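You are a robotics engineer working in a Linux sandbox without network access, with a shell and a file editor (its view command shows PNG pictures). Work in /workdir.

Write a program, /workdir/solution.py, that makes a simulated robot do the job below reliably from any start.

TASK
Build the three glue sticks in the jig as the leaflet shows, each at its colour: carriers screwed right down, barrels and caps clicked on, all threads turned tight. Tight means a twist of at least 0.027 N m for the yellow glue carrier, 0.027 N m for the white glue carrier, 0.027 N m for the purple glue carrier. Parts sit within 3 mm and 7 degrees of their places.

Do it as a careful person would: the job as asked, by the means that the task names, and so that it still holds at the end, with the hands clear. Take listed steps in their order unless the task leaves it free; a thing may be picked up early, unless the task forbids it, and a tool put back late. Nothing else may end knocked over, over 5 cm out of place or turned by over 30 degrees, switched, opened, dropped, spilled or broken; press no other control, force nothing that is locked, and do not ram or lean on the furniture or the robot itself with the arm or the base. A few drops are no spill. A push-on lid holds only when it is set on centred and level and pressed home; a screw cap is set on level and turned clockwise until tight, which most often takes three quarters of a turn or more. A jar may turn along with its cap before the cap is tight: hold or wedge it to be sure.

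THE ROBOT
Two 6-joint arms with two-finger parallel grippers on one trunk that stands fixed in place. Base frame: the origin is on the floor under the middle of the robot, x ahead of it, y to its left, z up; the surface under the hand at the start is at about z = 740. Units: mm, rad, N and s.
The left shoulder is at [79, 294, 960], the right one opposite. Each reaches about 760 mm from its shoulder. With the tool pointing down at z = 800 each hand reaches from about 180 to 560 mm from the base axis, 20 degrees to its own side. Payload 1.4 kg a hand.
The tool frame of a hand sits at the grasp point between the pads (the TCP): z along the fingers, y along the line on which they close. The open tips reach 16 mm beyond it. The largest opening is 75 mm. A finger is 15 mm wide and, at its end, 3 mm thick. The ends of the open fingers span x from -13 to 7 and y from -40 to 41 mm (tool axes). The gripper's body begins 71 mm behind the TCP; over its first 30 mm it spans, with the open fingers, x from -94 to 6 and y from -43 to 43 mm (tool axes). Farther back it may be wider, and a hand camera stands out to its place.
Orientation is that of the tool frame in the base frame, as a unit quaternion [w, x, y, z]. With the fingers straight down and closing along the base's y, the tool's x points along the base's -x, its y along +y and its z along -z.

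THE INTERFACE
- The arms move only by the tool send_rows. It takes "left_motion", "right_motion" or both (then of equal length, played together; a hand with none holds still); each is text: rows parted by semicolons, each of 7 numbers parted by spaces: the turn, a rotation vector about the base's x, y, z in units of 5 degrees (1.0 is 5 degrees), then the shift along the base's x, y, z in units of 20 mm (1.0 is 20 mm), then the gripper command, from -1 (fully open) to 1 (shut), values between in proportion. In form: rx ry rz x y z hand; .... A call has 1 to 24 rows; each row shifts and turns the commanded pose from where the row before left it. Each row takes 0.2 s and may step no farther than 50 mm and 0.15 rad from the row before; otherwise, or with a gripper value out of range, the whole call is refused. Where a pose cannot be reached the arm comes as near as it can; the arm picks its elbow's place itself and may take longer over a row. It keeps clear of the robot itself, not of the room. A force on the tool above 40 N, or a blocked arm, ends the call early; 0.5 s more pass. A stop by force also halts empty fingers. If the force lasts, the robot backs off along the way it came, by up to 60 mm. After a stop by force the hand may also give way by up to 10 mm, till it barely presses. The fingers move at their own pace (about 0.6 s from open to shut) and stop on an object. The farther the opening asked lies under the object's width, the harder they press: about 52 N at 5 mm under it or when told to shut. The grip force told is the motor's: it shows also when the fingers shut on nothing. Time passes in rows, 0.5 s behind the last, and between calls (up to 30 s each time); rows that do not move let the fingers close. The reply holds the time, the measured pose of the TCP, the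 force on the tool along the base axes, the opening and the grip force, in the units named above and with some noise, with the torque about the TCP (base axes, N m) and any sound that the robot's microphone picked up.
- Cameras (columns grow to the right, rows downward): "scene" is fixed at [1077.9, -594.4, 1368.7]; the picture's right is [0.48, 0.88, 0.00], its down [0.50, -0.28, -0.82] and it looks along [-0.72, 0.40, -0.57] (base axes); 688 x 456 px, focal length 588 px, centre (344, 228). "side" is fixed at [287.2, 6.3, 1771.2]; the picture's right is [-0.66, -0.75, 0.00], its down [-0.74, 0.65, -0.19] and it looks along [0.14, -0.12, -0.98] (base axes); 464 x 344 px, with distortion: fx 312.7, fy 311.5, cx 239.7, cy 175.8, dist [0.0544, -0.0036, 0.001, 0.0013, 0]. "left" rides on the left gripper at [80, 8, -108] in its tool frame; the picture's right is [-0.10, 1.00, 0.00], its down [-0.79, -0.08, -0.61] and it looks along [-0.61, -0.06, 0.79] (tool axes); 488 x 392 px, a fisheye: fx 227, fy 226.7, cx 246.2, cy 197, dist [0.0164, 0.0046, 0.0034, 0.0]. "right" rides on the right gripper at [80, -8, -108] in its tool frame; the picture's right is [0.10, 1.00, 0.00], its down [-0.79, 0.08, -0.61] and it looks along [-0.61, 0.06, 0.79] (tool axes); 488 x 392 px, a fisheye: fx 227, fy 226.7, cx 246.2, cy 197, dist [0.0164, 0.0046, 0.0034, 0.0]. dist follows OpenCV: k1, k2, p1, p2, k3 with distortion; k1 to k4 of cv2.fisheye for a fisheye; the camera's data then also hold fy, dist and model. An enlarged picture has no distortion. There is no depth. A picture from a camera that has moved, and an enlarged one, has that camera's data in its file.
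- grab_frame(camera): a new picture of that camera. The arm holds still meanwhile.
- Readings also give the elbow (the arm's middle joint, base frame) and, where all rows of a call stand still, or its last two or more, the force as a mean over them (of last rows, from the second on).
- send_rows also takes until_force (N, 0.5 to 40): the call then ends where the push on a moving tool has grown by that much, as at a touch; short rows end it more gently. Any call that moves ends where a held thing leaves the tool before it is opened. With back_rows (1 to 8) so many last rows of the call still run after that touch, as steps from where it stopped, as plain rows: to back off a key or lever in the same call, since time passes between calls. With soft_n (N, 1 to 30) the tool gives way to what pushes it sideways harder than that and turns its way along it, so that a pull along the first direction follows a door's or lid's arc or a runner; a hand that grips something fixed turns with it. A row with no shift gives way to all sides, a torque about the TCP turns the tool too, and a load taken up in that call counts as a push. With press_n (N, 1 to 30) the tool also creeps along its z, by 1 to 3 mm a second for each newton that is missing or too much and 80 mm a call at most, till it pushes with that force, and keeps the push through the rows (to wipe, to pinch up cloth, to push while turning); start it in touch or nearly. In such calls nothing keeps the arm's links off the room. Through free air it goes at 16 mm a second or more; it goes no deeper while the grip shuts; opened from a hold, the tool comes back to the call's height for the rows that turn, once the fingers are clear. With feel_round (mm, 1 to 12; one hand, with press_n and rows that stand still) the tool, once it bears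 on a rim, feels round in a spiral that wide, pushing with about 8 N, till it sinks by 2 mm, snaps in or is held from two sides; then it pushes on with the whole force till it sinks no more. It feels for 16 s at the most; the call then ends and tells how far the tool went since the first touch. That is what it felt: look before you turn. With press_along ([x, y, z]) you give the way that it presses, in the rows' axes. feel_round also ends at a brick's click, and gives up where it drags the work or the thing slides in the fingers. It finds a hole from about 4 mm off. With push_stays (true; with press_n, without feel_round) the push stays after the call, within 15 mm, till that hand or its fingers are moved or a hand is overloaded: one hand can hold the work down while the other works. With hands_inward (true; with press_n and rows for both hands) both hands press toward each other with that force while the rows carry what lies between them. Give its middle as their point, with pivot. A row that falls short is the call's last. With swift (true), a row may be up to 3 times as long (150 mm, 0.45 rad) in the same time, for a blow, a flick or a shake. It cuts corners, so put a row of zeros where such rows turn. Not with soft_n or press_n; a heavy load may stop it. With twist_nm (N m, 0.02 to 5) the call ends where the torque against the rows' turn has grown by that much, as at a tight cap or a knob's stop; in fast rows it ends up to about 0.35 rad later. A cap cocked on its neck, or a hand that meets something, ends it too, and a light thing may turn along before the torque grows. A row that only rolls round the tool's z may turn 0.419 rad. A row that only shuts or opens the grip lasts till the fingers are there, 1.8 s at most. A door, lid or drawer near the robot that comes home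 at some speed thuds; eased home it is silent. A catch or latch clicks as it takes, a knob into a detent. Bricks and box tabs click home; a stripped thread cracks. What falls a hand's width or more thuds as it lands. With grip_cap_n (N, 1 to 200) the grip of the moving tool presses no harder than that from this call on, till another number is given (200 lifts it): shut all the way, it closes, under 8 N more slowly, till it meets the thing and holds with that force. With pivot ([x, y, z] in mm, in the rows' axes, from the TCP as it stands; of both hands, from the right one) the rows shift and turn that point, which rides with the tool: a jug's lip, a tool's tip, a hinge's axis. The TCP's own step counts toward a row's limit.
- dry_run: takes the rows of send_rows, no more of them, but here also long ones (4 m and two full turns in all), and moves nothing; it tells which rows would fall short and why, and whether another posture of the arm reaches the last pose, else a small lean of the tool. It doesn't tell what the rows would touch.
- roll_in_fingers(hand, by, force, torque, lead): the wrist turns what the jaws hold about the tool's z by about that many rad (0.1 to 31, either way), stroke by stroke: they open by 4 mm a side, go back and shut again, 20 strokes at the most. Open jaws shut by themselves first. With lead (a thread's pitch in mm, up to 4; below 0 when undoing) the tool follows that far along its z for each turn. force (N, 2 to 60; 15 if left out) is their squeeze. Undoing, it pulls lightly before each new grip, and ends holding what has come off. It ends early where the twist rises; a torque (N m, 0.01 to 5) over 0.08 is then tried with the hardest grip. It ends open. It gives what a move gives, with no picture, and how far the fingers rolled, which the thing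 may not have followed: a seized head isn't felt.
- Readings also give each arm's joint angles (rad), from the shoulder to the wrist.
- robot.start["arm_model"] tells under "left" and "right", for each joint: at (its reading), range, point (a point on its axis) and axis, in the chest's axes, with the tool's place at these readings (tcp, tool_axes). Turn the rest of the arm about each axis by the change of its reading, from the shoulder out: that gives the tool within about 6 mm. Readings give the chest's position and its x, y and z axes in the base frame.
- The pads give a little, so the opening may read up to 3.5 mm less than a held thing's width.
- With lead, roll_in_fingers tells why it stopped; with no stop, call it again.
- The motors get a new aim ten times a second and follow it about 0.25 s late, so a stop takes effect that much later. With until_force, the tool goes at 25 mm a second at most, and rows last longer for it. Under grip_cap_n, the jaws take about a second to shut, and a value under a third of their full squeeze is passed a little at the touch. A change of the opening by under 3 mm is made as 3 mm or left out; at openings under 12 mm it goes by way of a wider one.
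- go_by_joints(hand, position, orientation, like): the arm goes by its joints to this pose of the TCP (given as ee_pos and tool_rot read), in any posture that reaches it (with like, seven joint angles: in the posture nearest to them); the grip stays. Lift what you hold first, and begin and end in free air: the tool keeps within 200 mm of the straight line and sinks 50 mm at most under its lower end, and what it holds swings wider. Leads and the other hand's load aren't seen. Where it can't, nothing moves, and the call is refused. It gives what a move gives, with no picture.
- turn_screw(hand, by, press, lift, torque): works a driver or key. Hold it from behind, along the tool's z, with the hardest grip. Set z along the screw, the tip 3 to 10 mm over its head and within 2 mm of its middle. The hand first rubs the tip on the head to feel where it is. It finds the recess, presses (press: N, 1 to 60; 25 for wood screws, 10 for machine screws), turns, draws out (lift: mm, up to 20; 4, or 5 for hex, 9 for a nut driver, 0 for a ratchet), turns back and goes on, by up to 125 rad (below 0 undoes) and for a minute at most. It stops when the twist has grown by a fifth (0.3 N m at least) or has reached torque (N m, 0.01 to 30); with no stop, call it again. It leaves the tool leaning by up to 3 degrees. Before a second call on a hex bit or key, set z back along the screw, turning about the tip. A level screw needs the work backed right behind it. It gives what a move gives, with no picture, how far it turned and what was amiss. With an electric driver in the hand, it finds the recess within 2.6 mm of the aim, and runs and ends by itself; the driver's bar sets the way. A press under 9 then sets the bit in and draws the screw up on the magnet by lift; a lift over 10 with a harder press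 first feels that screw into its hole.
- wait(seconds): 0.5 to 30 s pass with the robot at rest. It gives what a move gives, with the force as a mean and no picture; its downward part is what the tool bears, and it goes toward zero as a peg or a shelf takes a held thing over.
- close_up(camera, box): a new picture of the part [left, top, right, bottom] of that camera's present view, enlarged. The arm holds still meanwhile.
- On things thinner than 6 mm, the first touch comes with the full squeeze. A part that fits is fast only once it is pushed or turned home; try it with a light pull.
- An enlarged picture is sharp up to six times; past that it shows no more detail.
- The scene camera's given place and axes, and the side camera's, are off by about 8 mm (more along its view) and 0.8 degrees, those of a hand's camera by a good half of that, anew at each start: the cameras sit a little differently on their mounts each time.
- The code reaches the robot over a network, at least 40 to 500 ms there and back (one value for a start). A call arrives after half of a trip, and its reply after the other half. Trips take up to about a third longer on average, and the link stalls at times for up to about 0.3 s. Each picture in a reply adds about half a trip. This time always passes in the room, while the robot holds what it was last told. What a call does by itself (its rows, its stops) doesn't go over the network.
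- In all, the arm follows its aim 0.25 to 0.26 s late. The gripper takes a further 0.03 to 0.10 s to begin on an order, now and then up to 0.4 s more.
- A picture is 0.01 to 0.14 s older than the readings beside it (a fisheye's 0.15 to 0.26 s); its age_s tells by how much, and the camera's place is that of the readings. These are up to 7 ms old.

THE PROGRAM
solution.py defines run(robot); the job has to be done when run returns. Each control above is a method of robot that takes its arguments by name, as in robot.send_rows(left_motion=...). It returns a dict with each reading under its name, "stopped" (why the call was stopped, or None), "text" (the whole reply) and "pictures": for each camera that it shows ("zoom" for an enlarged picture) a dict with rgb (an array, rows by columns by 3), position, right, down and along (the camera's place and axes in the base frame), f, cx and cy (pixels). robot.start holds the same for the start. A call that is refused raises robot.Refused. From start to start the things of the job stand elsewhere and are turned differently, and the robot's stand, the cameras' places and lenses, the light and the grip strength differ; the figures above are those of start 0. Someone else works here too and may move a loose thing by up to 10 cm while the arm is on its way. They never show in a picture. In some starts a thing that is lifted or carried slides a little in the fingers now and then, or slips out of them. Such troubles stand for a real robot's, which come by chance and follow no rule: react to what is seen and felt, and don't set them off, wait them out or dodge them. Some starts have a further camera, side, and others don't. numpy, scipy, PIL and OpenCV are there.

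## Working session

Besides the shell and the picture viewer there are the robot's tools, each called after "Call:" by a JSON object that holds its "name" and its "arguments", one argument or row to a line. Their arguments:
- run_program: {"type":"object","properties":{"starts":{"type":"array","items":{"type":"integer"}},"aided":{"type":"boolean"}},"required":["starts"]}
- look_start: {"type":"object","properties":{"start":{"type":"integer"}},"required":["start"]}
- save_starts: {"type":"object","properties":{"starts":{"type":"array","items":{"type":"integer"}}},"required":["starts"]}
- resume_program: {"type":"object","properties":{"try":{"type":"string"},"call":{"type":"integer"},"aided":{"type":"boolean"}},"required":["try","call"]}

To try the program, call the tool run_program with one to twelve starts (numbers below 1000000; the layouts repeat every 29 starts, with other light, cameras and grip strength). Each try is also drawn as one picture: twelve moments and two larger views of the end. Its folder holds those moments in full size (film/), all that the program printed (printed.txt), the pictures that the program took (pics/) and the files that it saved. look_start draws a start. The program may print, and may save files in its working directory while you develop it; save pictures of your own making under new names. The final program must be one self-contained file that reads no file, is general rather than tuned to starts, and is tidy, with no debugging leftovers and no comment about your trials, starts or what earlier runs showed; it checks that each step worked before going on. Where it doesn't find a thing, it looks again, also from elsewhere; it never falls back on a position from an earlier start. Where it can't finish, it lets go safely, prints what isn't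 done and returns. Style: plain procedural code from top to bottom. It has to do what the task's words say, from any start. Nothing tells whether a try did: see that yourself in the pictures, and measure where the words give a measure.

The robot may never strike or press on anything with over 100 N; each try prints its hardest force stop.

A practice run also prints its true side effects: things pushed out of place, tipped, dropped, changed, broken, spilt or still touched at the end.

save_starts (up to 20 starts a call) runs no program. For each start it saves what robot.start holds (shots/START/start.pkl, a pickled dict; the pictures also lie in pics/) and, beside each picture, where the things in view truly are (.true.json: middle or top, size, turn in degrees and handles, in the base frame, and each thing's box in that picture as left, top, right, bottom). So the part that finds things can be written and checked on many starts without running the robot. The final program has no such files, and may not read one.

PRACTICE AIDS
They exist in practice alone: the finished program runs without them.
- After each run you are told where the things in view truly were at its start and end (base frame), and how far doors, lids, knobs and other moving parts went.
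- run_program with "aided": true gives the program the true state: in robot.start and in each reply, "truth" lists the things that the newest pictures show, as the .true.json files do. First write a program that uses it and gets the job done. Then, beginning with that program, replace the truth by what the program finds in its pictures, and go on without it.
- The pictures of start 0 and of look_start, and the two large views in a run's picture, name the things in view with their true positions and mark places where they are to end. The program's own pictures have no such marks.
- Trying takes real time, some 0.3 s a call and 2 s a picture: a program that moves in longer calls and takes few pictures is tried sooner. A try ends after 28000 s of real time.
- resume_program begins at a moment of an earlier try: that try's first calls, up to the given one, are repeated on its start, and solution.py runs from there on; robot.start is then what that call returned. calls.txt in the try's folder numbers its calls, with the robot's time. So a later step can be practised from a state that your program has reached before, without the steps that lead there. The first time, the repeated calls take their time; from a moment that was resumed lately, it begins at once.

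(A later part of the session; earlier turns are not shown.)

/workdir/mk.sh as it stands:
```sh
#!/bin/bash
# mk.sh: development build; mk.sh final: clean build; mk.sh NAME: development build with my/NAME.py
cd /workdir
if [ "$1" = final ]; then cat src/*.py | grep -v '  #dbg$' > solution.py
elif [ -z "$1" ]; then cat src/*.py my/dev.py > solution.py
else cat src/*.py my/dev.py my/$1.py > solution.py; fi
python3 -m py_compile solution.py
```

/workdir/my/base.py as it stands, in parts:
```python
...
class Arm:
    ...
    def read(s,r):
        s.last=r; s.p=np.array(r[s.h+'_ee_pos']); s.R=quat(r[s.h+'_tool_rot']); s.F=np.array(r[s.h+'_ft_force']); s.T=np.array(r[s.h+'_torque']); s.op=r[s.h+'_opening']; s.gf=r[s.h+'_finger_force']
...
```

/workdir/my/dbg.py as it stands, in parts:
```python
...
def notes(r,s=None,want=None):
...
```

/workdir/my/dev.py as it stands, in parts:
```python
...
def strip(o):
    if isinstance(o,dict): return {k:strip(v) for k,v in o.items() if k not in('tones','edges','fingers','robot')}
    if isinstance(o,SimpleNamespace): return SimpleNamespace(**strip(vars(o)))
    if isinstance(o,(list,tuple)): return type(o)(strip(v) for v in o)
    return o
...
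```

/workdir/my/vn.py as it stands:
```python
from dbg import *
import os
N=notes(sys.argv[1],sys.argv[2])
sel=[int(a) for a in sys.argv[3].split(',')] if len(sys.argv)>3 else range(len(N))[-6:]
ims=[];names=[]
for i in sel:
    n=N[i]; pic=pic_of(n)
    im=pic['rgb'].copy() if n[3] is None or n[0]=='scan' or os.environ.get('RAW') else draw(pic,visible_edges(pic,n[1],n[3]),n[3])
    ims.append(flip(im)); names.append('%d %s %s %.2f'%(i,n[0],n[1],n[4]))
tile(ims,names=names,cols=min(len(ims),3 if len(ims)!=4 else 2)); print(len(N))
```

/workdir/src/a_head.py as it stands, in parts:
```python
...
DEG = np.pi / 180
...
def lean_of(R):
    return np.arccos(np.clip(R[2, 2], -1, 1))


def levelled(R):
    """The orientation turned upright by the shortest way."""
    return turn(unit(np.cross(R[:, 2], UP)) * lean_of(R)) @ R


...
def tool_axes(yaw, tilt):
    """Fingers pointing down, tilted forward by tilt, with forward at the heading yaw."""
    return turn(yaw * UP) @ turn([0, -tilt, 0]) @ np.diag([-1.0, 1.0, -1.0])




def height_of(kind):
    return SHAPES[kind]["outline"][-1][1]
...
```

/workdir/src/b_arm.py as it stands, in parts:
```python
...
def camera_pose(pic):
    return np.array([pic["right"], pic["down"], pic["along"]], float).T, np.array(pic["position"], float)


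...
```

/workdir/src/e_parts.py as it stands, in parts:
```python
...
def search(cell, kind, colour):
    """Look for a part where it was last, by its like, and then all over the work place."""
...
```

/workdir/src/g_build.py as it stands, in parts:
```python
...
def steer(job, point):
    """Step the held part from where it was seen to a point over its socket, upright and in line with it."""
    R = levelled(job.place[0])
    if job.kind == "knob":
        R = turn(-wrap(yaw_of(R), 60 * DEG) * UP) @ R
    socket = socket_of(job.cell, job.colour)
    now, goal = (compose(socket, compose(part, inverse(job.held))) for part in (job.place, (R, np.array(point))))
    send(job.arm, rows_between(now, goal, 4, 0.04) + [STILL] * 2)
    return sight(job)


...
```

```bash
cd /workdir && tail -n 38 runs/027_start0/out.txt | sed 's/  */ /g'
```

```text
CHECKPOINT held call 75
start read [ 467.7 -196.5 797. ] d [-0.26 1.6 2.12] r [-0.02 -0.23 -0.13] J [14.5 38.1 96.03 31.11 94.08 13.29] F [-0.2 0.1 1.5]
still1 read [ 467.6 -196.5 797. ] d [-0.36 1.6 2.12] r [-0.02 -0.23 -0.13] J [14.5 38.1 96.03 31.11 94.08 13.29] F [-0.7 0. 2.1]
still1 read [ 467.6 -196.5 796.9] d [-0.36 1.6 2.02] r [-0.02 -0.23 -0.13] J [14.5 38.1 96.03 31.11 94.08 13.29] F [-0.7 0.4 0.5]
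still1 read [ 467.5 -196.5 796.9] d [-0.46 1.6 2.02] r [-0.02 -0.23 -0.13] J [14.5 38.1 96.03 31.11 94.08 13.29] F [-0.7 -0.9 1.3]
still1 read [ 467.5 -196.5 796.8] d [-0.46 1.6 1.92] r [-0.02 -0.23 -0.13] J [14.5 38.1 96.03 31.11 94.08 13.29] F [-1.5 0.8 0.9]
still1 read [ 467.5 -196.6 796.8] d [-0.46 1.5 1.92] r [-0.02 -0.23 -0.13] J [14.5 38.1 96.03 31.11 94.08 13.29] F [0.1 0.5 1.9]
still1 read [ 467.5 -196.6 796.8] d [-0.46 1.5 1.92] r [-0.02 -0.23 -0.13] J [14.5 38.1 96.03 31.11 94.08 13.29] F [-1.3 0.6 0.5]
still6 read [ 467.4 -196.6 796.7] d [-0.56 1.5 1.82] r [-0.02 -0.23 -0.13] J [14.5 38.1 96.03 31.11 94.08 13.29] F [-0.6 -0.9 0.4]
still6 read [ 467.4 -196.6 796.6] d [-0.56 1.5 1.72] r [-0.02 -0.23 -0.13] J [14.5 38.1 96.03 31.11 94.08 13.29] F [-1.1 -1.4 0.9]
still6 read [ 467.3 -196.6 796.6] d [-0.66 1.5 1.72] r [-0.02 -0.23 -0.13] J [14.5 38.1 96.03 31.11 94.08 13.29] F [-1.1 -0.4 2.2]
still6 read [ 467.3 -196.6 796.5] d [-0.66 1.5 1.62] r [-0.02 -0.23 -0.13] J [14.5 38.1 96.03 31.11 94.08 13.29] F [-0.7 0.1 1.2]
wait read [ 467.2 -196.6 796.5] d [-0.76 1.5 1.62] r [-0.02 -0.23 -0.13] J [14.5 38.1 96.03 31.11 94.08 13.29] F [-1.1 0. 1.2]
wait read [ 467.3 -196.5 796.7] d [-0.66 1.6 1.82] r [ 0.08 -0.11 -0. ] J [14.5 38.1 96.03 31.11 94.08 13.29] F [-0.3 -0.7 0.8]
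wait read [ 467.3 -196.5 796.7] d [-0.66 1.6 1.82] r [ 0.08 -0.11 -0. ] J [14.5 38.1 96.03 31.11 94.08 13.29] F [-1. -0.4 0.7]
(1, 0, 0) read [ 469.8 -196.6 796.4] d [0.84 1.5 1.52] r [-0.02 -0.34 -0.13] J [14.38 38.5 95.51 31.23 94.08 13.29] F [-3.2 -0.4 0.5]
(1, 0, 0) read [ 471. -196.3 796.1] d [1.04 1.8 1.22] r [ 0.1 -0.34 -0.11] J [14.38 38.67 95.11 31.28 94.08 13.29] F [-2.9 -0.5 0.5]
(-1, 0, 0) read [ 469.6 -197. 795.6] d [0.64 1.1 0.72] r [-0.02 -0.11 -0.13] J [14.38 38.67 95.4 31.28 94.02 13.29] F [ 2. 0.4 -0.6]
(-1, 0, 0) read [ 468.6 -196.2 795.7] d [0.64 1.9 0.82] r [-0.03 -0.11 -0.02] J [14.5 38.5 95.51 31.28 94.08 13.29] F [ 2.2 1.1 -1.6]
(0, 1, 0) read [ 468.6 -196.2 795.7] d [0.64 0.9 0.82] r [-0.03 -0.11 -0.02] J [14.5 38.5 95.51 31.28 94.08 13.29] F [ 2.3 1. -0.9]
(0, -1, 0) read [ 468.6 -196.2 795.7] d [0.64 1.9 0.82] r [-0.03 -0.11 -0.02] J [14.5 38.5 95.51 31.28 94.08 13.29] F [ 3.5 0.9 -1.2]
(0, 0, -3) read [ 468.3 -196.9 793.8] d [0.34 1.2 1.92] r [-0.03 -0.11 -0.02] J [14.38 38.62 95.91 30.83 94.08 13.29] F [0.7 0.3 0.7]
(0, 0, -3) read [ 468.8 -196.8 791.1] d [0.84 1.3 2.22] r [-0.02 -0.23 -0.13] J [14.38 39.02 96.03 30.31 94.08 13.29] F [-0.6 0.5 1.9]
(0, 0, -3) read [ 468.5 -196.6 788.8] d [0.54 1.5 2.92] r [-0.02 -0.23 -0.13] J [14.38 39.19 96.2 29.91 94.08 13.29] F [-1. -0.5 1. ]
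(0, 0, 9) read [ 469.6 -197. 794.9] d [1.64 1.1 0.02] r [-0.02 -0.11 -0.13] J [14.32 38.79 95.28 31.28 94.08 13.29] F [-0.5 0.5 -0.6]
(0, 0, -3) read [ 468.9 -197.2 793. ] d [0.94 0.9 1.12] r [-0.02 -0.11 -0.13] J [14.38 38.79 95.68 30.83 94.08 13.29] F [ 0.5 0.4 -1. ]
(0, 0, -3) read [ 468.6 -196.6 790.4] d [0.64 1.5 1.52] r [ 0.09 -0.23 -0.11] J [14.38 39.02 96.09 30.19 94.08 13.29] F [-0.9 0.3 1. ]
(0, 0, 6) read [ 468.2 -197.3 794.7] d [ 0.24 0.8 -0.18] r [-0.02 -0.11 -0.13] J [14.38 38.62 95.8 31. 94.08 13.29] F [ 0.6 -0.4 -1.6]
rot 0.5 read [ 468.2 -197.3 794.8] d [ 0.24 0.8 -0.08] r [-0.02 -0.61 -0.13] J [14.38 38.5 95.8 31. 94.08 13.29] F [-0.9 -0.1 -1.4]
rot 0.5 read [ 469. -197. 795.9] d [1.04 1.1 1.02] r [-0.02 -0.64 -0.13] J [14.38 38.9 94.82 32.2 94.02 13.29] F [-2.9 -0.3 -0.3]
rot 0.5 read [ 468.8 -197.4 796.5] d [0.84 0.7 1.62] r [-0.13 -0.69 -0.26] J [14.32 39.19 94.02 33.17 94.02 13.29] F [-2.9 -1.6 -0.5]
rot -0.5 read [ 469.2 -197.4 796. ] d [1.24 0.7 1.12] r [-0.13 -0.19 -0.26] J [14.32 39.3 94.02 33.12 94.02 13.29] F [ 0.6 0.1 -0.4]
rot -0.5 read [ 468.1 -197.4 795. ] d [0.14 0.7 0.12] r [-0.14 -0.03 -0.15] J [14.32 38.9 95. 32.03 94.02 13.29] F [ 2.8 1.4 -0.4]
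rot -0.5 read [ 467.9 -197.5 795.4] d [-0.06 0.6 0.52] r [-0.02 0. -0.13] J [14.32 38.5 95.68 31.28 94.02 13.29] F [ 2.7 1. -0.8]
rot 0.0 read [ 467.9 -197.5 795.4] d [-0.06 0.6 0.52] r [-0.02 0. -0.13] J [14.32 38.5 95.68 31.28 94.02 13.29] F [ 3.7 1.9 -0.4]
rot 0.0 read [ 467.8 -197.5 795.4] d [-0.16 0.6 0.52] r [-0.02 0. -0.13] J [14.32 38.5 95.68 31.28 94.02 13.29] F [ 2.3 1.2 -0.6]
rot 0.0 read [ 467.8 -197.5 795.4] d [-0.16 0.6 0.52] r [-0.02 0. -0.13] J [14.32 38.5 95.68 31.28 94.02 13.29] F [ 2.7 0.1 -0.9]
END real 67 cpu 2 sim 147 calls 47
```

```bash
cd /workdir && python3 - <<'E'
import sys; sys.path.insert(0,'my')
from dbg import *
N=notes(26,0)
for i in (25,27,33,55,57,59):
    R=N[i][3][0]; print(i, 'col norm-1 (1e-5):',(np.linalg.norm(R[:,2])-1)*1e5,'acos',np.degrees(lean_of(R)),'atan',np.degrees(np.arctan2(np.hypot(*R[:2,2]),R[2,2])))
def sub(f,a,b):
    s=open(f).read(); assert s.count(a)==1,(f,a); open(f,'w').write(s.replace(a,b))
sub('src/a_head.py',"return np.arccos(np.clip(R[2, 2], -1, 1))","return np.arctan2(np.hypot(R[0, 2], R[1, 2]), R[2, 2])")
sub('src/a_head.py',"""@ np.diag([-1.0, 1.0, -1.0])




def""","""@ np.diag([-1.0, 1.0, -1.0])


def""")
sub('src/b_arm.py',"""    return np.array([pic["right"], pic["down"], pic["along"]], float).T, np.array(pic["position"], float)""",
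"""    axes = np.array([pic["right"], pic["down"], pic["along"]], float).T
    return Rotation.from_matrix(axes).as_matrix(), np.array(pic["position"], float)""")
sub('src/g_build.py',"""    R = levelled(job.place[0])
    if job.kind == "knob":""","""    R = job.place[0] if lean_of(job.place[0]) < 0.8 * DEG else levelled(job.place[0])
    if job.kind == "knob":""")
E
echo >> src/a_head.py; echo >> src/a_head.py; ./mk.sh
cat > my/sm.py <<'E'
import sys,glob,re
for d in sorted(glob.glob('/workdir/runs/%03d_start*'%int(sys.argv[1]))):
    try: L=open(d+'/out.txt').read().split('\n')
    except Exception: print(d,'no out'); continue
    ins=[l.split() for l in L if l.startswith('INSTALLED')]
    print(d.split('/')[-1],'inst',len(ins),'bad',[' '.join(i[1:4])+' '+i[4][:5] for i in ins if i[3]!='True' or i[4]=='None'],'plans',sum(l.startswith('== plan') for l in L),'left',sum(l.startswith('== plan') and 'left' in l for l in L),
      'sights',sum(' sight ' in l for l in L),'caught',[l.split()[1] for l in L if l.startswith('caught')],'press',[l.split()[1] for l in L if l.startswith('pressed')],[l for l in L if l.startswith('END')])
    for i,l in enumerate(L):
        if (l.startswith('  [') and not l.endswith('heard: snap')) or l.startswith(('Not done','!!','PICTURE')) or 'Error' in l or 'Refused' in l: print('    L%d'%(i+1),re.sub(' +',' ',re.sub(r'T \[.*?\] ','',l))[:int(sys.argv[2]) if len(sys.argv)>2 else 200])
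E
cat > my/lg.sh <<'E'
#!/bin/bash
# lg.sh RUN START FROM TO : compact log lines
sed -n "$3,$4p" /workdir/runs/$(printf %03d $1)_start$2/out.txt | sed -e 's/\(#[0-9]* \)*#\([0-9]*\) */#\2 /' -e 's/  */ /g' -e 's/\([0-9]\.[0-9][0-9]\)[0-9]*/\1/g' | cut -c1-${5:-170}
E
chmod +x my/lg.sh
```

```text
25 col norm-1 (1e-5): -27.892318987587927 acos 1.4897852993051501 atan 0.6230133575244207
27 col norm-1 (1e-5): -26.43720091700663 acos 1.459911275180708 atan 0.6289435175981317
33 col norm-1 (1e-5): -44.00235502819427 acos 1.918758108639069 atan 0.8902972104171923
55 col norm-1 (1e-5): 30.369824444975713 acos 0.0 atan 0.8090094943697753
57 col norm-1 (1e-5): 37.24149155903689 acos 0.0 atan 0.9217942774941387
59 col norm-1 (1e-5): 42.03035409691136 acos 0.0 atan 0.7576440516885828
```

Call:
{"name": "run_program", "arguments": {
  "starts": [1,3,5,8,11,13,17,20]
}}

```text
start 1: the program ran to its end; ended at 1537 s after 898 calls; force stops 0; side effects: none; picture: runs/028_start1/film.png
truly, at the start (base frame, mm): yellow twist knob middle [522.0, 172.0, 774.0], turned -110.0 degrees; yellow glue core middle [571.0, 74.0, 778.0], turned -110.0 degrees; white twist knob middle [496.0, 102.0, 774.0], turned -110.0 degrees; white glue core middle [624.0, 215.0, 778.0], turned -110.0 degrees; purple twist knob middle [549.0, 243.0, 774.0], turned -110.0 degrees; purple glue core middle [597.0, 144.0, 778.0], turned -110.0 degrees; yellow glue carrier middle [421.0, 130.0, 750.0], turned -110.0 degrees; yellow stick barrel middle [539.0, -377.0, 786.0], turned -96.0 degrees; yellow sample cap middle [417.0, -439.0, 758.0], turned -96.0 degrees; white glue carrier middle [448.0, 200.0, 750.0], turned -110.0 degrees; white stick barrel middle [547.0,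 -302.0, 786.0], turned -96.0 degrees; white sample cap middle [433.0, -290.0, 758.0], turned -96.0 degrees; purple glue carrier middle [474.0, 271.0, 750.0], turned -110.0 degrees; purple stick barrel middle [531.0, -452.0, 786.0], turned -96.0 degrees; purple sample cap middle [425.0, -364.0, 758.0], turned -96.0 degrees; kitting tray middle [480.0, -370.0, 745.0], turned -96.0 degrees
truly, at the end (base frame, mm): yellow twist knob middle [520.0, -21.0, 782.0], turned -150.0 degrees; yellow glue core middle [519.0, -20.0, 818.0], turned -135.0 degrees; white twist knob middle [520.0, -100.0, 783.0], turned -150.0 degrees; white glue core middle [624.0, 215.0, 778.0], turned -110.0 degrees; purple twist knob middle [520.0, -180.0, 783.0], turned -150.0 degrees; purple glue core middle [520.0, -181.0, 818.0], turned -158.0 degrees; yellow glue carrier middle [520.0, -21.0, 778.0], turned -10.0 degrees; yellow stick barrel middle [520.0, -21.0, 808.0], turned -54.0 degrees; yellow sample cap middle [520.0, -21.0, 850.0], turned -43.0 degrees; white glue carrier middle [448.0, 200.0, 750.0], turned -110.0 degrees; white stick barrel middle [547.0, -302.0, 786.0], turned -96.0 degrees; white sample cap middle [433.0, -290.0, 758.0], turned -96.0 degrees; purple glue carrier middle [520.0, -180.0, 778.0], turned 9.0 degrees; purple stick barrel middle [520.0, -180.0, 808.0], turned -63.0 degrees; purple sample cap middle [519.0, -181.0, 851.0], turned -64.0 degrees; kitting tray middle [480.0, -370.0, 745.0], turned -96.0 degrees

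start 3: the program ran to its end; ended at 1168 s after 814 calls; force stops 0; side effects: none; picture: runs/028_start3/film.png
truly, at the start (base frame, mm): yellow twist knob middle [465.0, 26.0, 774.0], turned -74.0 degrees; yellow glue core middle [562.0, -24.0, 778.0], turned -74.0 degrees; white twist knob middle [485.0, -46.0, 774.0], turned -74.0 degrees; white glue core middle [521.0, 121.0, 778.0], turned -74.0 degrees; purple twist knob middle [444.0, 98.0, 774.0], turned -74.0 degrees; purple glue core middle [541.0, 49.0, 778.0], turned -74.0 degrees; yellow glue carrier middle [409.0, -68.0, 750.0], turned -74.0 degrees; yellow stick barrel middle [521.0, -604.0, 786.0], turned -107.0 degrees; yellow sample cap middle [389.0, -643.0, 758.0], turned -107.0 degrees; white glue carrier middle [388.0, 4.0, 750.0], turned -74.0 degrees; white stick barrel middle [542.0, -533.0, 786.0], turned -107.0 degrees; white sample cap middle [432.0, -499.0, 758.0], turned -107.0 degrees; purple glue carrier middle [367.0, 76.0, 750.0], turned -74.0 degrees; purple stick barrel middle [499.0, -676.0, 786.0], turned -107.0 degrees; purple sample cap middle [411.0, -571.0, 758.0], turned -107.0 degrees; kitting tray middle [465.0, 26.0, 745.0], turned -74.0 degrees
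truly, at the end (base frame, mm): yellow twist knob middle [520.0, -220.0, 783.0], turned -93.0 degrees; yellow glue core middle [520.0, -220.0, 818.0], turned -94.0 degrees; white twist knob middle [520.0, -300.0, 783.0], turned -91.0 degrees; white glue core middle [520.0, -300.0, 818.0], turned -134.0 degrees; purple twist knob middle [519.0, -380.0, 783.0], turned -150.0 degrees; purple glue core middle [520.0, -380.0, 818.0], turned -120.0 degrees; yellow glue carrier middle [520.0, -220.0, 778.0], turned 80.0 degrees; yellow stick barrel middle [520.0, -220.0, 808.0], turned -63.0 degrees; yellow sample cap middle [520.0, -220.0, 851.0], turned -49.0 degrees; white glue carrier middle [520.0, -300.0, 778.0], turned 63.0 degrees; white stick barrel middle [520.0, -300.0, 808.0], turned -79.0 degrees; white sample cap middle [520.0, -300.0, 851.0], turned -78.0 degrees; purple glue carrier middle [519.0, -380.0, 778.0], turned 44.0 degrees; purple stick barrel middle [519.0, -380.0, 808.0], turned -76.0 degrees; purple sample cap middle [519.0, -380.0, 851.0], turned -78.0 degrees; kitting tray middle [463.0, -587.0, 745.0], turned -107.0 degrees

start 5: the program ran to its end; ended at 1517 s after 836 calls; force stops 1, the hardest at 43 N; side effects: none; picture: runs/028_start5/film.png
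truly, at the start (base frame, mm): yellow twist knob middle [397.0, 190.0, 774.0], turned -60.0 degrees; yellow glue core middle [503.0, 165.0, 778.0], turned -60.0 degrees; white twist knob middle [434.0, 125.0, 774.0], turned -60.0 degrees; white glue core middle [428.0, 295.0, 778.0], turned -60.0 degrees; purple twist knob middle [359.0, 255.0, 774.0], turned -60.0 degrees; purple glue core middle [466.0, 230.0, 778.0], turned -60.0 degrees; yellow glue carrier middle [365.0, 85.0, 750.0], turned -60.0 degrees; yellow stick barrel middle [434.0, -438.0, 786.0], turned -111.0 degrees; yellow sample cap middle [300.0, -466.0, 758.0], turned -111.0 degrees; white glue carrier middle [327.0, 150.0, 750.0], turned -60.0 degrees; white stick barrel middle [462.0, -368.0, 786.0], turned -111.0 degrees; white sample cap middle [354.0, -326.0, 758.0], turned -111.0 degrees; purple glue carrier middle [290.0, 215.0, 750.0], turned -60.0 degrees; purple stick barrel middle [407.0, -508.0, 786.0], turned -111.0 degrees; purple sample cap middle [327.0, -396.0, 758.0], turned -111.0 degrees; kitting tray middle [378.0, -416.0, 745.0], turned -111.0 degrees
truly, at the end (base frame, mm): yellow twist knob middle [420.0, -70.0, 782.0], turned -30.0 degrees; yellow glue core middle [420.0, -71.0, 818.0], turned -110.0 degrees; white twist knob middle [420.0, -150.0, 783.0], turned -90.0 degrees; white glue core middle [420.0, -151.0, 818.0], turned -124.0 degrees; purple twist knob middle [420.0, -230.0, 783.0], turned -151.0 degrees; purple glue core middle [421.0, -230.0, 818.0], turned -131.0 degrees; yellow glue carrier middle [420.0, -70.0, 778.0], turned 101.0 degrees; yellow stick barrel middle [420.0, -70.0, 808.0], turned -59.0 degrees; yellow sample cap middle [420.0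, -70.0, 850.0], turned -43.0 degrees; white glue carrier middle [420.0, -150.0, 778.0], turned 83.0 degrees; white stick barrel middle [420.0, -150.0, 808.0], turned -79.0 degrees; white sample cap middle [420.0, -150.0, 851.0], turned -82.0 degrees; purple glue carrier middle [420.0, -230.0, 778.0], turned 63.0 degrees; purple stick barrel middle [420.0, -230.0, 808.0], turned -69.0 degrees; purple sample cap middle [327.0, -396.0, 758.0], turned -111.0 degrees; kitting tray middle [378.0, -416.0, 745.0], turned -111.0 degrees

start 8: the program ran to its end; ended at 1930 s after 1150 calls; force stops 0; side effects: none; picture: runs/028_start8/film.png
truly, at the start (base frame, mm): yellow twist knob middle [493.0, 174.0, 774.0], turned -81.0 degrees; yellow glue core middle [583.0, 112.0, 778.0], turned -81.0 degrees; white twist knob middle [504.0, 100.0, 774.0], turned -81.0 degrees; white glue core middle [561.0, 260.0, 778.0], turned -81.0 degrees; purple twist knob middle [482.0, 248.0, 774.0], turned -81.0 degrees; purple glue core middle [572.0, 186.0, 778.0], turned -81.0 degrees; yellow glue carrier middle [425.0, 88.0, 750.0], turned -81.0 degrees; yellow stick barrel middle [539.0, -386.0, 786.0], turned -95.0 degrees; yellow sample cap middle [418.0, -452.0, 758.0], turned -95.0 degrees; white glue carrier middle [414.0, 162.0, 750.0], turned -81.0 degrees; white stick barrel middle [545.0, -312.0, 786.0], turned -95.0 degrees; white sample cap middle [431.0, -302.0, 758.0], turned -95.0 degrees; purple glue carrier middle [402.0, 236.0, 750.0], turned -81.0 degrees; purple stick barrel middle [533.0, -461.0, 786.0], turned -95.0 degrees; purple sample cap middle [424.0, -377.0, 758.0], turned -95.0 degrees; kitting tray middle [479.0,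 -381.0, 745.0], turned -95.0 degrees
truly, at the end (base frame, mm): yellow twist knob middle [570.0, -21.0, 782.0], turned -150.0 degrees; yellow glue core middle [569.0, -21.0, 818.0], turned -105.0 degrees; white twist knob middle [569.0, -100.0, 783.0], turned -150.0 degrees; white glue core middle [570.0, -100.0, 818.0], turned -123.0 degrees; purple twist knob middle [570.0, -180.0, 783.0], turned -150.0 degrees; purple glue core middle [570.0, -181.0, 818.0], turned -126.0 degrees; yellow glue carrier middle [570.0, -21.0, 778.0], turned 71.0 degrees; yellow stick barrel middle [570.0, -21.0, 808.0], turned -55.0 degrees; yellow sample cap middle [569.0, -21.0, 850.0], turned -43.0 degrees; white glue carrier middle [569.0, -100.0, 778.0], turned 68.0 degrees; white stick barrel middle [569.0, -100.0, 808.0], turned -72.0 degrees; white sample cap middle [569.0, -100.0, 851.0], turned -73.0 degrees; purple glue carrier middle [570.0, -180.0, 778.0], turned 50.0 degrees; purple stick barrel middle [569.0, -180.0, 808.0], turned -62.0 degrees; purple sample cap middle [569.0, -180.0, 851.0], turned -69.0 degrees; kitting tray middle [479.0, -381.0, 745.0], turned -95.0 degrees

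start 11: the program ran to its end; ended at 1872 s after 1097 calls; force stops 0; side effects: none; picture: runs/028_start11/film.png
truly, at the start (base frame, mm): yellow twist knob middle [501.0, 216.0, 774.0], turned -104.0 degrees; yellow glue core middle [560.0, 124.0, 778.0], turned -104.0 degrees; white twist knob middle [482.0, 144.0, 774.0], turned -104.0 degrees; white glue core middle [597.0, 269.0, 778.0], turned -104.0 degrees; purple twist knob middle [519.0, 289.0, 774.0], turned -104.0 degrees; purple glue core middle [578.0, 196.0, 778.0], turned -104.0 degrees; yellow glue carrier middle [405.0, 163.0, 750.0], turned -104.0 degrees; yellow stick barrel middle [570.0, -413.0, 786.0], turned -88.0 degrees; yellow sample cap middle [457.0, -492.0, 758.0], turned -88.0 degrees; white glue carrier middle [423.0, 236.0, 750.0], turned -104.0 degrees; white stick barrel middle [567.0, -338.0, 786.0], turned -88.0 degrees; white sample cap middle [452.0, -342.0, 758.0], turned -88.0 degrees; purple glue carrier middle [442.0, 309.0, 750.0], turned -104.0 degrees; purple stick barrel middle [572.0, -488.0, 786.0], turned -88.0 degrees; purple sample cap middle [455.0, -417.0, 758.0], turned -88.0 degrees; kitting tray middle [510.0, -415.0, 745.0], turned -88.0 degrees
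truly, at the end (base frame, mm): yellow twist knob middle [570.0, -20.0, 783.0], turned -151.0 degrees; yellow glue core middle [569.0, -21.0, 818.0], turned -129.0 degrees; white twist knob middle [570.0, -100.0, 783.0], turned -150.0 degrees; white glue core middle [570.0, -100.0, 818.0], turned -153.0 degrees; purple twist knob middle [570.0, -181.0, 783.0], turned -150.0 degrees; purple glue core middle [569.0, -181.0, 818.0], turned -151.0 degrees; yellow glue carrier middle [570.0, -20.0, 778.0], turned 50.0 degrees; yellow stick barrel middle [570.0, -20.0, 808.0], turned -48.0 degrees; yellow sample cap middle [570.0, -20.0, 851.0], turned -33.0 degrees; white glue carrier middle [570.0, -100.0, 778.0], turned 35.0 degrees; white stick barrel middle [570.0, -100.0, 808.0], turned -61.0 degrees; white sample cap middle [570.0, -100.0, 851.0], turned -60.0 degrees; purple glue carrier middle [570.0, -181.0, 778.0], turned 16.0 degrees; purple stick barrel middle [570.0, -181.0, 808.0], turned -54.0 degrees; purple sample cap middle [570.0, -181.0, 851.0], turned -59.0 degrees; kitting tray middle [510.0, -415.0, 745.0], turned -88.0 degrees

start 13: the program ran to its end; ended at 1632 s after 987 calls; force stops 0; side effects: none; picture: runs/028_start13/film.png
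truly, at the start (base frame, mm): yellow twist knob middle [492.0, 181.0, 774.0], turned -109.0 degrees; yellow glue core middle [544.0, 84.0, 778.0], turned -109.0 degrees; white twist knob middle [468.0, 110.0, 774.0], turned -109.0 degrees; white glue core middle [592.0, 226.0, 778.0], turned -109.0 degrees; purple twist knob middle [516.0, 252.0, 774.0], turned -109.0 degrees; purple glue core middle [568.0, 155.0, 778.0], turned -109.0 degrees; yellow glue carrier middle [392.0, 136.0, 750.0], turned -109.0 degrees; yellow stick barrel middle [513.0, -413.0, 786.0], turned -89.0 degrees; yellow sample cap middle [400.0, -491.0, 758.0], turned -89.0 degrees; white glue carrier middle [416.0, 207.0, 750.0], turned -109.0 degrees; white stick barrel middle [511.0, -338.0, 786.0], turned -89.0 degrees; white sample cap middle [396.0, -341.0, 758.0], turned -89.0 degrees; purple glue carrier middle [440.0, 278.0, 750.0], turned -109.0 degrees; purple stick barrel middle [515.0, -488.0, 786.0], turned -89.0 degrees; purple sample cap middle [398.0, -416.0, 758.0], turned -89.0 degrees; kitting tray middle [453.0, -414.0, 745.0], turned -89.0 degrees
truly, at the end (base frame, mm): yellow twist knob middle [469.0, -70.0, 783.0], turned -90.0 degrees; yellow glue core middle [469.0, -71.0, 818.0], turned -140.0 degrees; white twist knob middle [470.0, -150.0, 783.0], turned -151.0 degrees; white glue core middle [469.0, -150.0, 818.0], turned -170.0 degrees; purple twist knob middle [469.0, -230.0, 783.0], turned -150.0 degrees; purple glue core middle [470.0, -231.0, 818.0], turned -172.0 degrees; yellow glue carrier middle [469.0, -70.0, 778.0], turned 48.0 degrees; yellow stick barrel middle [469.0, -70.0, 808.0], turned -45.0 degrees; yellow sample cap middle [469.0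, -70.0, 851.0], turned -27.0 degrees; white glue carrier middle [470.0, -150.0, 778.0], turned 9.0 degrees; white stick barrel middle [470.0, -150.0, 808.0], turned -62.0 degrees; white sample cap middle [470.0, -150.0, 851.0], turned -61.0 degrees; purple glue carrier middle [469.0, -230.0, 778.0], turned -2.0 degrees; purple stick barrel middle [469.0, -230.0, 808.0], turned -56.0 degrees; purple sample cap middle [469.0, -230.0, 851.0], turned -59.0 degrees; kitting tray middle [453.0, -414.0, 745.0], turned -89.0 degrees

start 17: the program ran to its end; ended at 1549 s after 777 calls; force stops 1, the hardest at 42 N; side effects: none; picture: runs/028_start17/film.png
truly, at the start (base frame, mm): yellow twist knob middle [483.0, 76.0, 774.0], turned -104.0 degrees; yellow glue core middle [542.0, -16.0, 778.0], turned -104.0 degrees; white twist knob middle [465.0, 4.0, 774.0], turned -104.0 degrees; white glue core middle [579.0, 129.0, 778.0], turned -104.0 degrees; purple twist knob middle [502.0, 149.0, 774.0], turned -104.0 degrees; purple glue core middle [561.0, 57.0, 778.0], turned -104.0 degrees; yellow glue carrier middle [387.0, 24.0, 750.0], turned -104.0 degrees; yellow stick barrel middle [526.0, -534.0, 786.0], turned -96.0 degrees; yellow sample cap middle [404.0, -597.0, 758.0], turned -96.0 degrees; white glue carrier middle [406.0, 96.0, 750.0], turned -104.0 degrees; white stick barrel middle [533.0, -460.0, 786.0], turned -96.0 degrees; white sample cap middle [419.0, -448.0, 758.0], turned -96.0 degrees; purple glue carrier middle [424.0, 169.0, 750.0], turned -104.0 degrees; purple stick barrel middle [518.0, -609.0, 786.0], turned -96.0 degrees; purple sample cap middle [411.0, -523.0, 758.0], turned -96.0 degrees; kitting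 tray middle [483.0, 76.0, 745.0], turned -104.0 degrees
truly, at the end (base frame, mm): yellow twist knob middle [520.0, -120.0, 782.0], turned -150.0 degrees; yellow glue core middle [520.0, -120.0, 818.0], turned -114.0 degrees; white twist knob middle [520.0, -200.0, 783.0], turned -150.0 degrees; white glue core middle [520.0, -201.0, 818.0], turned -155.0 degrees; purple twist knob middle [521.0, -280.0, 783.0], turned -150.0 degrees; purple glue core middle [520.0, -280.0, 818.0], turned -135.0 degrees; yellow glue carrier middle [520.0, -120.0, 778.0], turned 52.0 degrees; yellow stick barrel middle [520.0, -120.0, 808.0], turned -47.0 degrees; yellow sample cap middle [520.0, -120.0, 850.0], turned -35.0 degrees; white glue carrier middle [520.0, -200.0, 778.0], turned 28.0 degrees; white stick barrel middle [520.0, -200.0, 808.0], turned -64.0 degrees; white sample cap middle [520.0, -200.0, 851.0], turned -60.0 degrees; purple glue carrier middle [521.0, -280.0, 778.0], turned 24.0 degrees; purple stick barrel middle [521.0, -280.0, 808.0], turned -59.0 degrees; purple sample cap middle [411.0, -523.0, 758.0], turned -96.0 degrees; kitting tray middle [466.0, -528.0, 745.0], turned -96.0 degrees

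start 20: the program ran to its end; ended at 1373 s after 965 calls; force stops 0; side effects: none; picture: runs/028_start20/film.png
truly, at the start (base frame, mm): yellow twist knob middle [412.0, 205.0, 774.0], turned -97.0 degrees; yellow glue core middle [482.0, 120.0, 778.0], turned -97.0 degrees; white twist knob middle [402.0, 131.0, 774.0], turned -97.0 degrees; white glue core middle [501.0, 269.0, 778.0], turned -97.0 degrees; purple twist knob middle [422.0, 279.0, 774.0], turned -97.0 degrees; purple glue core middle [491.0, 195.0, 778.0], turned -97.0 degrees; yellow glue carrier middle [323.0, 141.0, 750.0], turned -97.0 degrees; yellow stick barrel middle [468.0, -376.0, 786.0], turned -90.0 degrees; yellow sample cap middle [353.0, -451.0, 758.0], turned -90.0 degrees; white glue carrier middle [333.0, 215.0, 750.0], turned -97.0 degrees; white stick barrel middle [468.0, -301.0, 786.0], turned -90.0 degrees; white sample cap middle [353.0, -301.0, 758.0], turned -90.0 degrees; purple glue carrier middle [342.0, 290.0, 750.0], turned -97.0 degrees; purple stick barrel middle [468.0, -451.0, 786.0], turned -90.0 degrees; purple sample cap middle [353.0, -376.0, 758.0], turned -90.0 degrees; kitting tray middle [408.0, -376.0, 745.0], turned -90.0 degrees
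truly, at the end (base frame, mm): yellow twist knob middle [470.0, -20.0, 783.0], turned -90.0 degrees; yellow glue core middle [470.0, -21.0, 818.0], turned -109.0 degrees; white twist knob middle [470.0, -100.0, 783.0], turned -150.0 degrees; white glue core middle [470.0, -100.0, 818.0], turned -157.0 degrees; purple twist knob middle [470.0, -181.0, 783.0], turned -150.0 degrees; purple glue core middle [470.0, -181.0, 818.0], turned -150.0 degrees; yellow glue carrier middle [470.0, -20.0, 778.0], turned 58.0 degrees; yellow stick barrel middle [470.0, -20.0, 808.0], turned -44.0 degrees; yellow sample cap middle [470.0, -20.0, 851.0], turned -27.0 degrees; white glue carrier middle [470.0, -100.0, 778.0], turned 46.0 degrees; white stick barrel middle [470.0, -100.0, 808.0], turned -63.0 degrees; white sample cap middle [470.0, -100.0, 851.0], turned -63.0 degrees; purple glue carrier middle [470.0, -181.0, 778.0], turned 4.0 degrees; purple stick barrel middle [470.0, -181.0, 808.0], turned -52.0 degrees; purple sample cap middle [470.0, -181.0, 851.0], turned -59.0 degrees; kitting tray middle [408.0, -376.0, 745.0], turned -90.0 degrees
```

```bash
cd /workdir; python3 my/sm.py 28
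```

```text
028_start1 inst 11 bad ['knob white False 0.271'] plans 18 left 7 sights 175 caught ['knob', 'knob', 'knob', 'knob', 'knob', 'knob', 'knob', 'knob', 'barrel', 'barrel'] press ['24', '18', '12', '24'] ['END real 1719 cpu 103 sim 1537 calls 898']
    L376 Not done on the white stick: knob, carrier, core, barrel, cap.
028_start11 inst 15 bad [] plans 23 left 8 sights 171 caught ['barrel'] press ['21', '18', '18', '12', '21', '12'] ['END real 1999 cpu 106 sim 1872 calls 1097']
028_start13 inst 15 bad [] plans 22 left 7 sights 163 caught [] press ['18', '15', '18', '27', '27', '21'] ['END real 1796 cpu 95 sim 1632 calls 987']
028_start17 inst 14 bad ['barrel purple False 13.93', 'cap yellow True None'] plans 16 left 2 sights 137 caught [] press ['24', '24', '17.8', '12', '30'] ['END real 1770 cpu 82 sim 1549 calls 777']
    L284  [678 1382s] send_rows r {} [517.7, -281.7, 802.9] F [-4.4, 0.0, 17.8] op 29.7 45.6 stopped in row 3 (right hand): the force on the tool passed its limit at 42 N (the readings are from after the stop)
    L338 Not done on the yellow stick: cap.
    L339 Not done on the purple stick: barrel, cap.
028_start20 inst 15 bad [] plans 20 left 5 sights 183 caught ['barrel'] press ['21', '18', '24', '18', '24', '27'] ['END real 1632 cpu 98 sim 1373 calls 965']
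028_start3 inst 15 bad [] plans 16 left 1 sights 159 caught [] press ['21', '21', '27', '18', '12', '15'] ['END real 1441 cpu 89 sim 1168 calls 814']
028_start5 inst 14 bad ['barrel purple False 13.92'] plans 18 left 4 sights 139 caught [] press ['18', '21', '19.7', '18', '21'] ['END real 1676 cpu 84 sim 1517 calls 836']
    L295  [728 1363s] send_rows r {} [416.3, -231.0, 801.2] F [-2.4, -0.3, 19.7] op 29.7 52.3 stopped in row 2 (right hand): the force on the tool passed its limit at 43 N (the readings are from after the stop
    L354 Not done on the purple stick: barrel, cap.
028_start8 inst 15 bad [] plans 21 left 6 sights 226 caught ['knob', 'core', 'cap'] press ['18', '24', '24', '21', '21', '27'] ['END real 2213 cpu 118 sim 1930 calls 1150']
```

```bash
cd /workdir && n=$(grep -n 'plan knob white right' runs/028_start1/out.txt | tail -1 | cut -d: -f1); my/lg.sh 28 1 $n $((n+42)) 130; echo; my/lg.sh 28 17 276 288 330;  my/lg.sh 28 17 330 337
```

```text
== plan knob white right [30. 39.39 0.09] [514.49 -96.93 753.46] t 95.6
#18 seen right [('knob', 'white', 49, [493.0, 109.0, 744.0])]
#19 gauge knob [489.27 108.11 748.73] ax [-0.1 -0.23] yaw 39.4 0.81
#20 gauge knob [487.56 109.47 748.5 ] ax [-0.1 -0.32] yaw 39.8 0.87
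gripped knob white held [ 6.15 0. 22.2 ] ax [-29.51 -0.03] yaw 0.4 y 0.04 opening 25.9
#21 lifted [ 5.12 0.16 20.83] ax [-29.35 -0.3 ] yaw 1.2 0.89
#23 sight [ 0.91 -1.84 21.41] lean [ 0.15 -0.21] yaw 0.5 m 0.97 0.89 held [ 5.28 0.16 20.69] F [-0.4 0.3 1.3]
#25 sight [ 0.13 -1.03 14.67] lean [ 0.35 -0.19] yaw 0.1 m 0.94 0.87 held [ 5.39 0.14 20.55] F [-0.1 -1. 1.3]
#27 sight [ 0.16 0.35 11.28] lean [ 0.04 -0.06] yaw -0.3 m 0.93 0.89 held [ 5.44 0.14 20.49] F [0.8 0.6 0.6]
#29 sight [0.08 0.39 8.79] lean [ 0.04 -0.04] yaw -0.3 m 0.95 0.88 held [ 5.44 0.12 20.49] F [-0.6 -0.9 1.6]
#31 sight [0.13 0.51 2.73] lean [-0. 0.03] yaw 0.1 m 0.97 0.90 held [ 5.35 0.17 20.58] F [-0.8 -0.6 6.3]
#33 sight [0.49 0.19 2.7 ] lean [-0.21 0.06] yaw 0.3 m 0.96 0.89 held [ 5.29 0.17 20.7 ] F [-0.4 1.2 7. ]
caught knob [0.49 0.19 2.7 ]
#35 sight [-0.02 0.16 4.48] lean [-0.18 0.03] yaw 0.2 m 0.95 0.85 held [ 5.19 0.17 20.79] F [ 3.2 1.5 -0.5]
#37 sight [-1.56 -0.03 13.12] lean [0.09 0.07] yaw 0.3 m 0.94 0.90 held [ 5.49 0.15 20.45] F [ 0.6 -0.8 -2.2]
#39 sight [ 1.17 1.19 14.6 ] lean [-0.08 -0.08] yaw -0.0 m 0.94 0.86 held [ 5.46 0.14 20.48] F [-3.1 -1.5 0.8]
#41 sight [-0.77 0.26 8.31] lean [0.15 0.04] yaw -0.0 m 0.94 0.88 held [ 5.51 0.11 20.42] F [0.4 0.5 1.1]
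#43 sight [ 0.11 0.62 11.78] lean [0.2 0.08] yaw -0.1 m 0.93 0.85 held [ 5.44 0.13 20.55] F [ 1.1 0.3 -1.2]
#45 sight [-0.49 0.33 10.43] lean [0.18 0.09] yaw -0.0 m 0.94 0.88 held [ 5.51 0.1 20.43] F [ 0. 0.1 -0.8]
#47 sight [0.12 0.19 2.68] lean [0.02 0.05] yaw -0.1 m 0.96 0.89 held [ 5.27 0.15 20.71] F [-5.7 -2.3 6.8]
#49 sight [1.02 0.04 2.47] lean [ 0.12 -0.39] yaw -0.5 m 0.95 0.87 held [ 5.15 0.14 20.86] F [1. 0. 5.4]
caught knob [1.02 0.04 2.47]
#51 sight [ 0.84 -0.14 4.16] lean [ 0.21 -0.29] yaw -0.4 m 0.94 0.84 held [ 5.21 0.15 20.76] F [ 0.6 0.2 -1.4]
#53 sight [ 0.29 -0.44 14.36] lean [ 0.24 -0.29] yaw -0.0 m 0.94 0.87 held [ 5.41 0.12 20.53] F [ 0.4 -0.1 -1. ]
#55 sight [ 1.31 0.14 14.18] lean [ 0.07 -0.32] yaw 0.4 m 0.94 0.88 held [ 5.44 0.1 20.49] F [-2.8 -1.6 0.8]
#57 sight [ 0.24 -0.79 8.01] lean [ 0.24 -0.39] yaw 0.1 m 0.94 0.90 held [ 5.49 0.13 20.45] F [-0.3 0.4 0.9]
#59 sight [ 0.38 -0.75 12.19] lean [ 0.35 -0.29] yaw 0.1 m 0.94 0.87 held [ 5.42 0.1 20.55] F [ 1.2 1. -1.3]
#61 sight [ 1.09 -0.25 12.91] lean [ 0.24 -0.36] yaw -0.0 m 0.95 0.86 held [ 5.47 0.1 20.48] F [-1.4 -1.8 1.2]
#63 sight [ 1.13 -0.06 7.92] lean [ 0.33 -0.34] yaw 0.1 m 0.95 0.88 held [ 5.46 0.09 20.49] F [-0.1 -0.7 0.6]
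#65 sight [ 0.51 -0.12 2.58] lean [ 0.26 -0.34] yaw 0.0 m 0.95 0.86 held [ 5.33 0.13 20.63] F [-1.3 -0.9 6.5]
#67 sight [0.71 0.03 2.66] lean [0.23 0.14] yaw -0.5 m 0.96 0.87 held [ 5.24 0.14 20.72] F [-3.2 -2.9 7. ]
caught knob [0.71 0.03 2.66]
#69 sight [ 0.82 -0.01 4.38] lean [0.17 0.2 ] yaw -0.5 m 0.98 0.85 held [ 5.16 0.13 20.85] F [-0.2 -0.4 -1.5]
#71 sight [-0.29 -0.45 15.48] lean [0.1 0.23] yaw -0.2 m 0.95 0.88 held [ 5.38 0.09 20.56] F [ 3.1 1.3 -0.9]
#73 sight [-0.79 -0.49 13.71] lean [0.19 0.26] yaw -0.2 m 0.93 0.88 held [ 5.52 0.11 20.42] F [0.4 0.2 0.4]
#75 sight [-0.95 0.96 7.79] lean [ 0.05 -0.16] yaw 0.3 m 0.97 0.88 held [ 5.47 0.1 20.48] F [ 0.1 -0.5 0.8]
#77 sight [-1.75 0.57 11.71] lean [ 0.22 -0.04] yaw 0.3 m 0.95 0.88 held [ 5.54 0.11 20.38] F [-0.2 0.1 -2.1]
#79 sight [ 0.15 1.34 11.56] lean [ 0.07 -0.19] yaw -0.0 m 0.93 0.84 held [ 5.4 0.13 20.56] F [-3.2 -1.4 0.6]
#81 sight [-1.56 0.44 11.62] lean [ 0.26 -0.09] yaw -0.1 m 0.95 0.86 held [ 5.51 0.1 20.42] F [ 1. 1. -1.3]
#83 sight [-1.22 0.11 10.1 ] lean [ 0.25 -0.09] yaw -0.1 m 0.97 0.90 held [ 5.48 0.1 20.46] F [-1.6 -1. 1. ]
#85 sight [0.38 0.44 2.61] lean [ 0.07 -0.17] yaw -0.1 m 0.96 0.86 held [ 5.32 0.12 20.63] F [-4.9 -1.8 5.8]
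#87 sight [0.82 0.06 2.6 ] lean [ 0.16 -0.26] yaw -0.2 m 0.96 0.86 held [ 5.34 0.15 20.64] F [-5. -1.4 5.6]
caught knob [0.82 0.06 2.6 ]

#357 sight [-0.36 -0.4 17.73] lean [1. 0.27] yaw -22.0 m 0.93 0.80 held [ 9.48 -0.16 36.81] F [ 1.8 -0.2 13.8]
#359 sight [-0.3 -0.43 17.25] lean [1.17 0.42] yaw -22.1 m 0.91 0.79 held [ 9.49 -0.16 36.85] F [-0.8 0. 16. ]
#361 sight [-0.23 -0.44 16.62] lean [1.34 0.61] yaw -22.0 m 0.94 0.83 held [ 9.42 -0.14 36.94] F [-0.6 0.7 18.6]
#363 sight [-0.28 -0.47 14.88] lean [1.13 0.62] yaw -22.1 m 0.95 0.84 held [ 9.43 -0.11 36.83] F [ 0.6 0.5 19.4]
#365 sight [-0.27 -0.38 13.73] lean [1.75 0.71] yaw -22.1 m 0.91 0.78 held [ 9.48 -0.07 36.75] F [-0.1 0.7 24.1]
#367 sight [-0.14 -0.33 13.67] lean [1.58 0.67] yaw -22.2 m 0.88 0.76 held [ 9.33 -0.09 36.8 ] F [ 1.1 0.6 26.5]
#369 sight [ 0.03 -0.26 13.44] lean [1.65 0.66] yaw -22.1 m 0.80 0.73 held [ 9.3 -0.06 36.71] F [ 2.3 0.6 31.1]
#371 sight [ 0.32 -0.26 13.29] lean [1.84 0.61] yaw -22.1 m 0.78 0.78 held [ 9.41 0.05 36.64] F [-3.5 1.4 36.9]
 [678 1382s] send_rows r {} [517.7, -281.7, 802.9] F [-4.4, 0.0, 17.8] T [-0.2, 0.26, -0.04] op 29.7 45.6 stopped in row 3 (right hand): the force on the tool passed its limit at 42 N (the readings are from after the stop); the commanded pose is now the measured one stopped in row 3 (right hand): the force on the tool passed its
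pressed 17.8 
#374 free barrel [ 0.57 0.1 13.93] lean [0.17 0.06] m 0.90 0.93
INSTALLED barrel purple False 13.93
CHECKPOINT cap_white call 685
#432 sight [ 0.65 -0.22 83.7 ] lean [0.23 0.74] yaw 3.8 m 0.98 0.87 held [ 4.72 0.12 26.02] F [ 1.9 0.4 20. ]
#434 sight [ 1.02 -0.06 83.5 ] lean [0.51 1.07] yaw 3.8 m 1.00 0.89 held [ 4.68 0.11 26.08] F [-1.2 0.7 21.2]
#436 sight [ 1.32 -0.01 83.33] lean [0.42 1.18] yaw 3.8 m 0.99 0.88 held [ 4.67 0.13 26.1 ] F [ 0.6 1.1 25.1]
 [769 1530s] send_rows r {} [512.1, -120.6, 855.3] F [-0.7, 1.4, 26.0] T [0.02, -0.11, 0.02] op 31.8 33.8 heard: snap
pressed 30 snap
stops so far: 1, the hardest at 42 N
#438 free cap [ 3.4 -0.24 83.04] lean [-0.34 -0.02] m 0.67 0.91
INSTALLED cap yellow True None
```

```bash
cd /workdir/my && python3 vn.py 28 17 435,437,438 && cd .. && python3 - <<'E'
import re,glob,numpy as np,collections
D=collections.defaultdict(list)
for d in sorted(glob.glob('runs/028_start*')):
    kind=col=None
    for l in open(d+'/out.txt'):
        if l.startswith('== plan'): kind,col=l.split()[2:4]
        m=re.search(r'(sight|free) .* m ([\d.]+) ([\d.]+)',l)
        if m: D[m[1],kind,col].append((float(m[2]),float(m[3])))
        m=re.search(r'(gauge|lifted) .* ([\d.]+)$',l.strip())
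        if m: D[m[1],kind,col].append((1,float(m[2])))
for w in ('gauge','lifted','sight','free'):
    for k in ('knob','carrier','core','barrel','cap'):
        print(w,k,' | '.join('%s %.2f/%.2f %.2f/%.2f'%(c[0],*np.percentile(np.array(D[w,k,c])[:,0],[0,50]),*np.percentile(np.array(D[w,k,c])[:,1],[0,50])) for c in ('yellow','white','purple')))
E
```

```text
439
gauge knob y 1.00/1.00 0.75/0.82 | w 1.00/1.00 0.71/0.81 | p 1.00/1.00 0.74/0.84
gauge carrier y 1.00/1.00 0.67/0.73 | w 1.00/1.00 0.68/0.77 | p 1.00/1.00 0.63/0.78
gauge core y 1.00/1.00 0.86/0.96 | w 1.00/1.00 0.88/0.95 | p 1.00/1.00 0.89/0.96
gauge barrel y 1.00/1.00 0.77/0.88 | w 1.00/1.00 0.79/0.85 | p 1.00/1.00 0.81/0.85
gauge cap y 1.00/1.00 0.90/0.95 | w 1.00/1.00 0.88/0.93 | p 1.00/1.00 0.95/0.96
lifted knob y 1.00/1.00 0.82/0.86 | w 1.00/1.00 0.83/0.88 | p 1.00/1.00 0.83/0.89
lifted carrier y 1.00/1.00 0.77/0.81 | w 1.00/1.00 0.72/0.79 | p 1.00/1.00 0.73/0.76
lifted core y 1.00/1.00 0.92/0.97 | w 1.00/1.00 0.92/0.97 | p 1.00/1.00 0.95/0.98
lifted barrel y 1.00/1.00 0.80/0.84 | w 1.00/1.00 0.76/0.81 | p 1.00/1.00 0.75/0.79
lifted cap y 1.00/1.00 0.89/0.95 | w 1.00/1.00 0.90/0.93 | p 1.00/1.00 0.91/0.96
sight knob y 0.83/0.93 0.80/0.86 | w 0.87/0.95 0.75/0.86 | p 0.86/0.92 0.77/0.84
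sight carrier y 0.87/0.95 0.87/0.94 | w 0.88/0.94 0.84/0.92 | p 0.83/0.94 0.85/0.95
sight core y 0.87/0.97 0.92/0.97 | w 0.94/0.96 0.83/0.93 | p 0.82/0.99 0.89/0.96
sight barrel y 0.81/0.94 0.72/0.87 | w 0.90/0.96 0.73/0.84 | p 0.75/0.92 0.72/0.84
sight cap y 0.86/0.99 0.86/0.94 | w 0.93/0.97 0.76/0.89 | p 0.81/0.98 0.82/0.93
free knob y 0.87/0.94 0.81/0.85 | w 0.88/0.90 0.77/0.81 | p 0.87/0.91 0.74/0.83
free carrier y 0.83/0.86 0.70/0.86 | w 0.79/0.85 0.68/0.82 | p 0.72/0.90 0.74/0.86
free core y 0.86/0.97 0.92/0.95 | w 0.95/0.97 0.89/0.92 | p 0.85/0.97 0.91/0.95
free barrel y 0.88/0.94 0.80/0.88 | w 0.89/0.91 0.81/0.85 | p 0.76/0.90 0.81/0.89
free cap y 0.67/0.98 0.85/0.89 | w 0.94/0.98 0.81/0.82 | p 0.83/0.97 0.83/0.89
```

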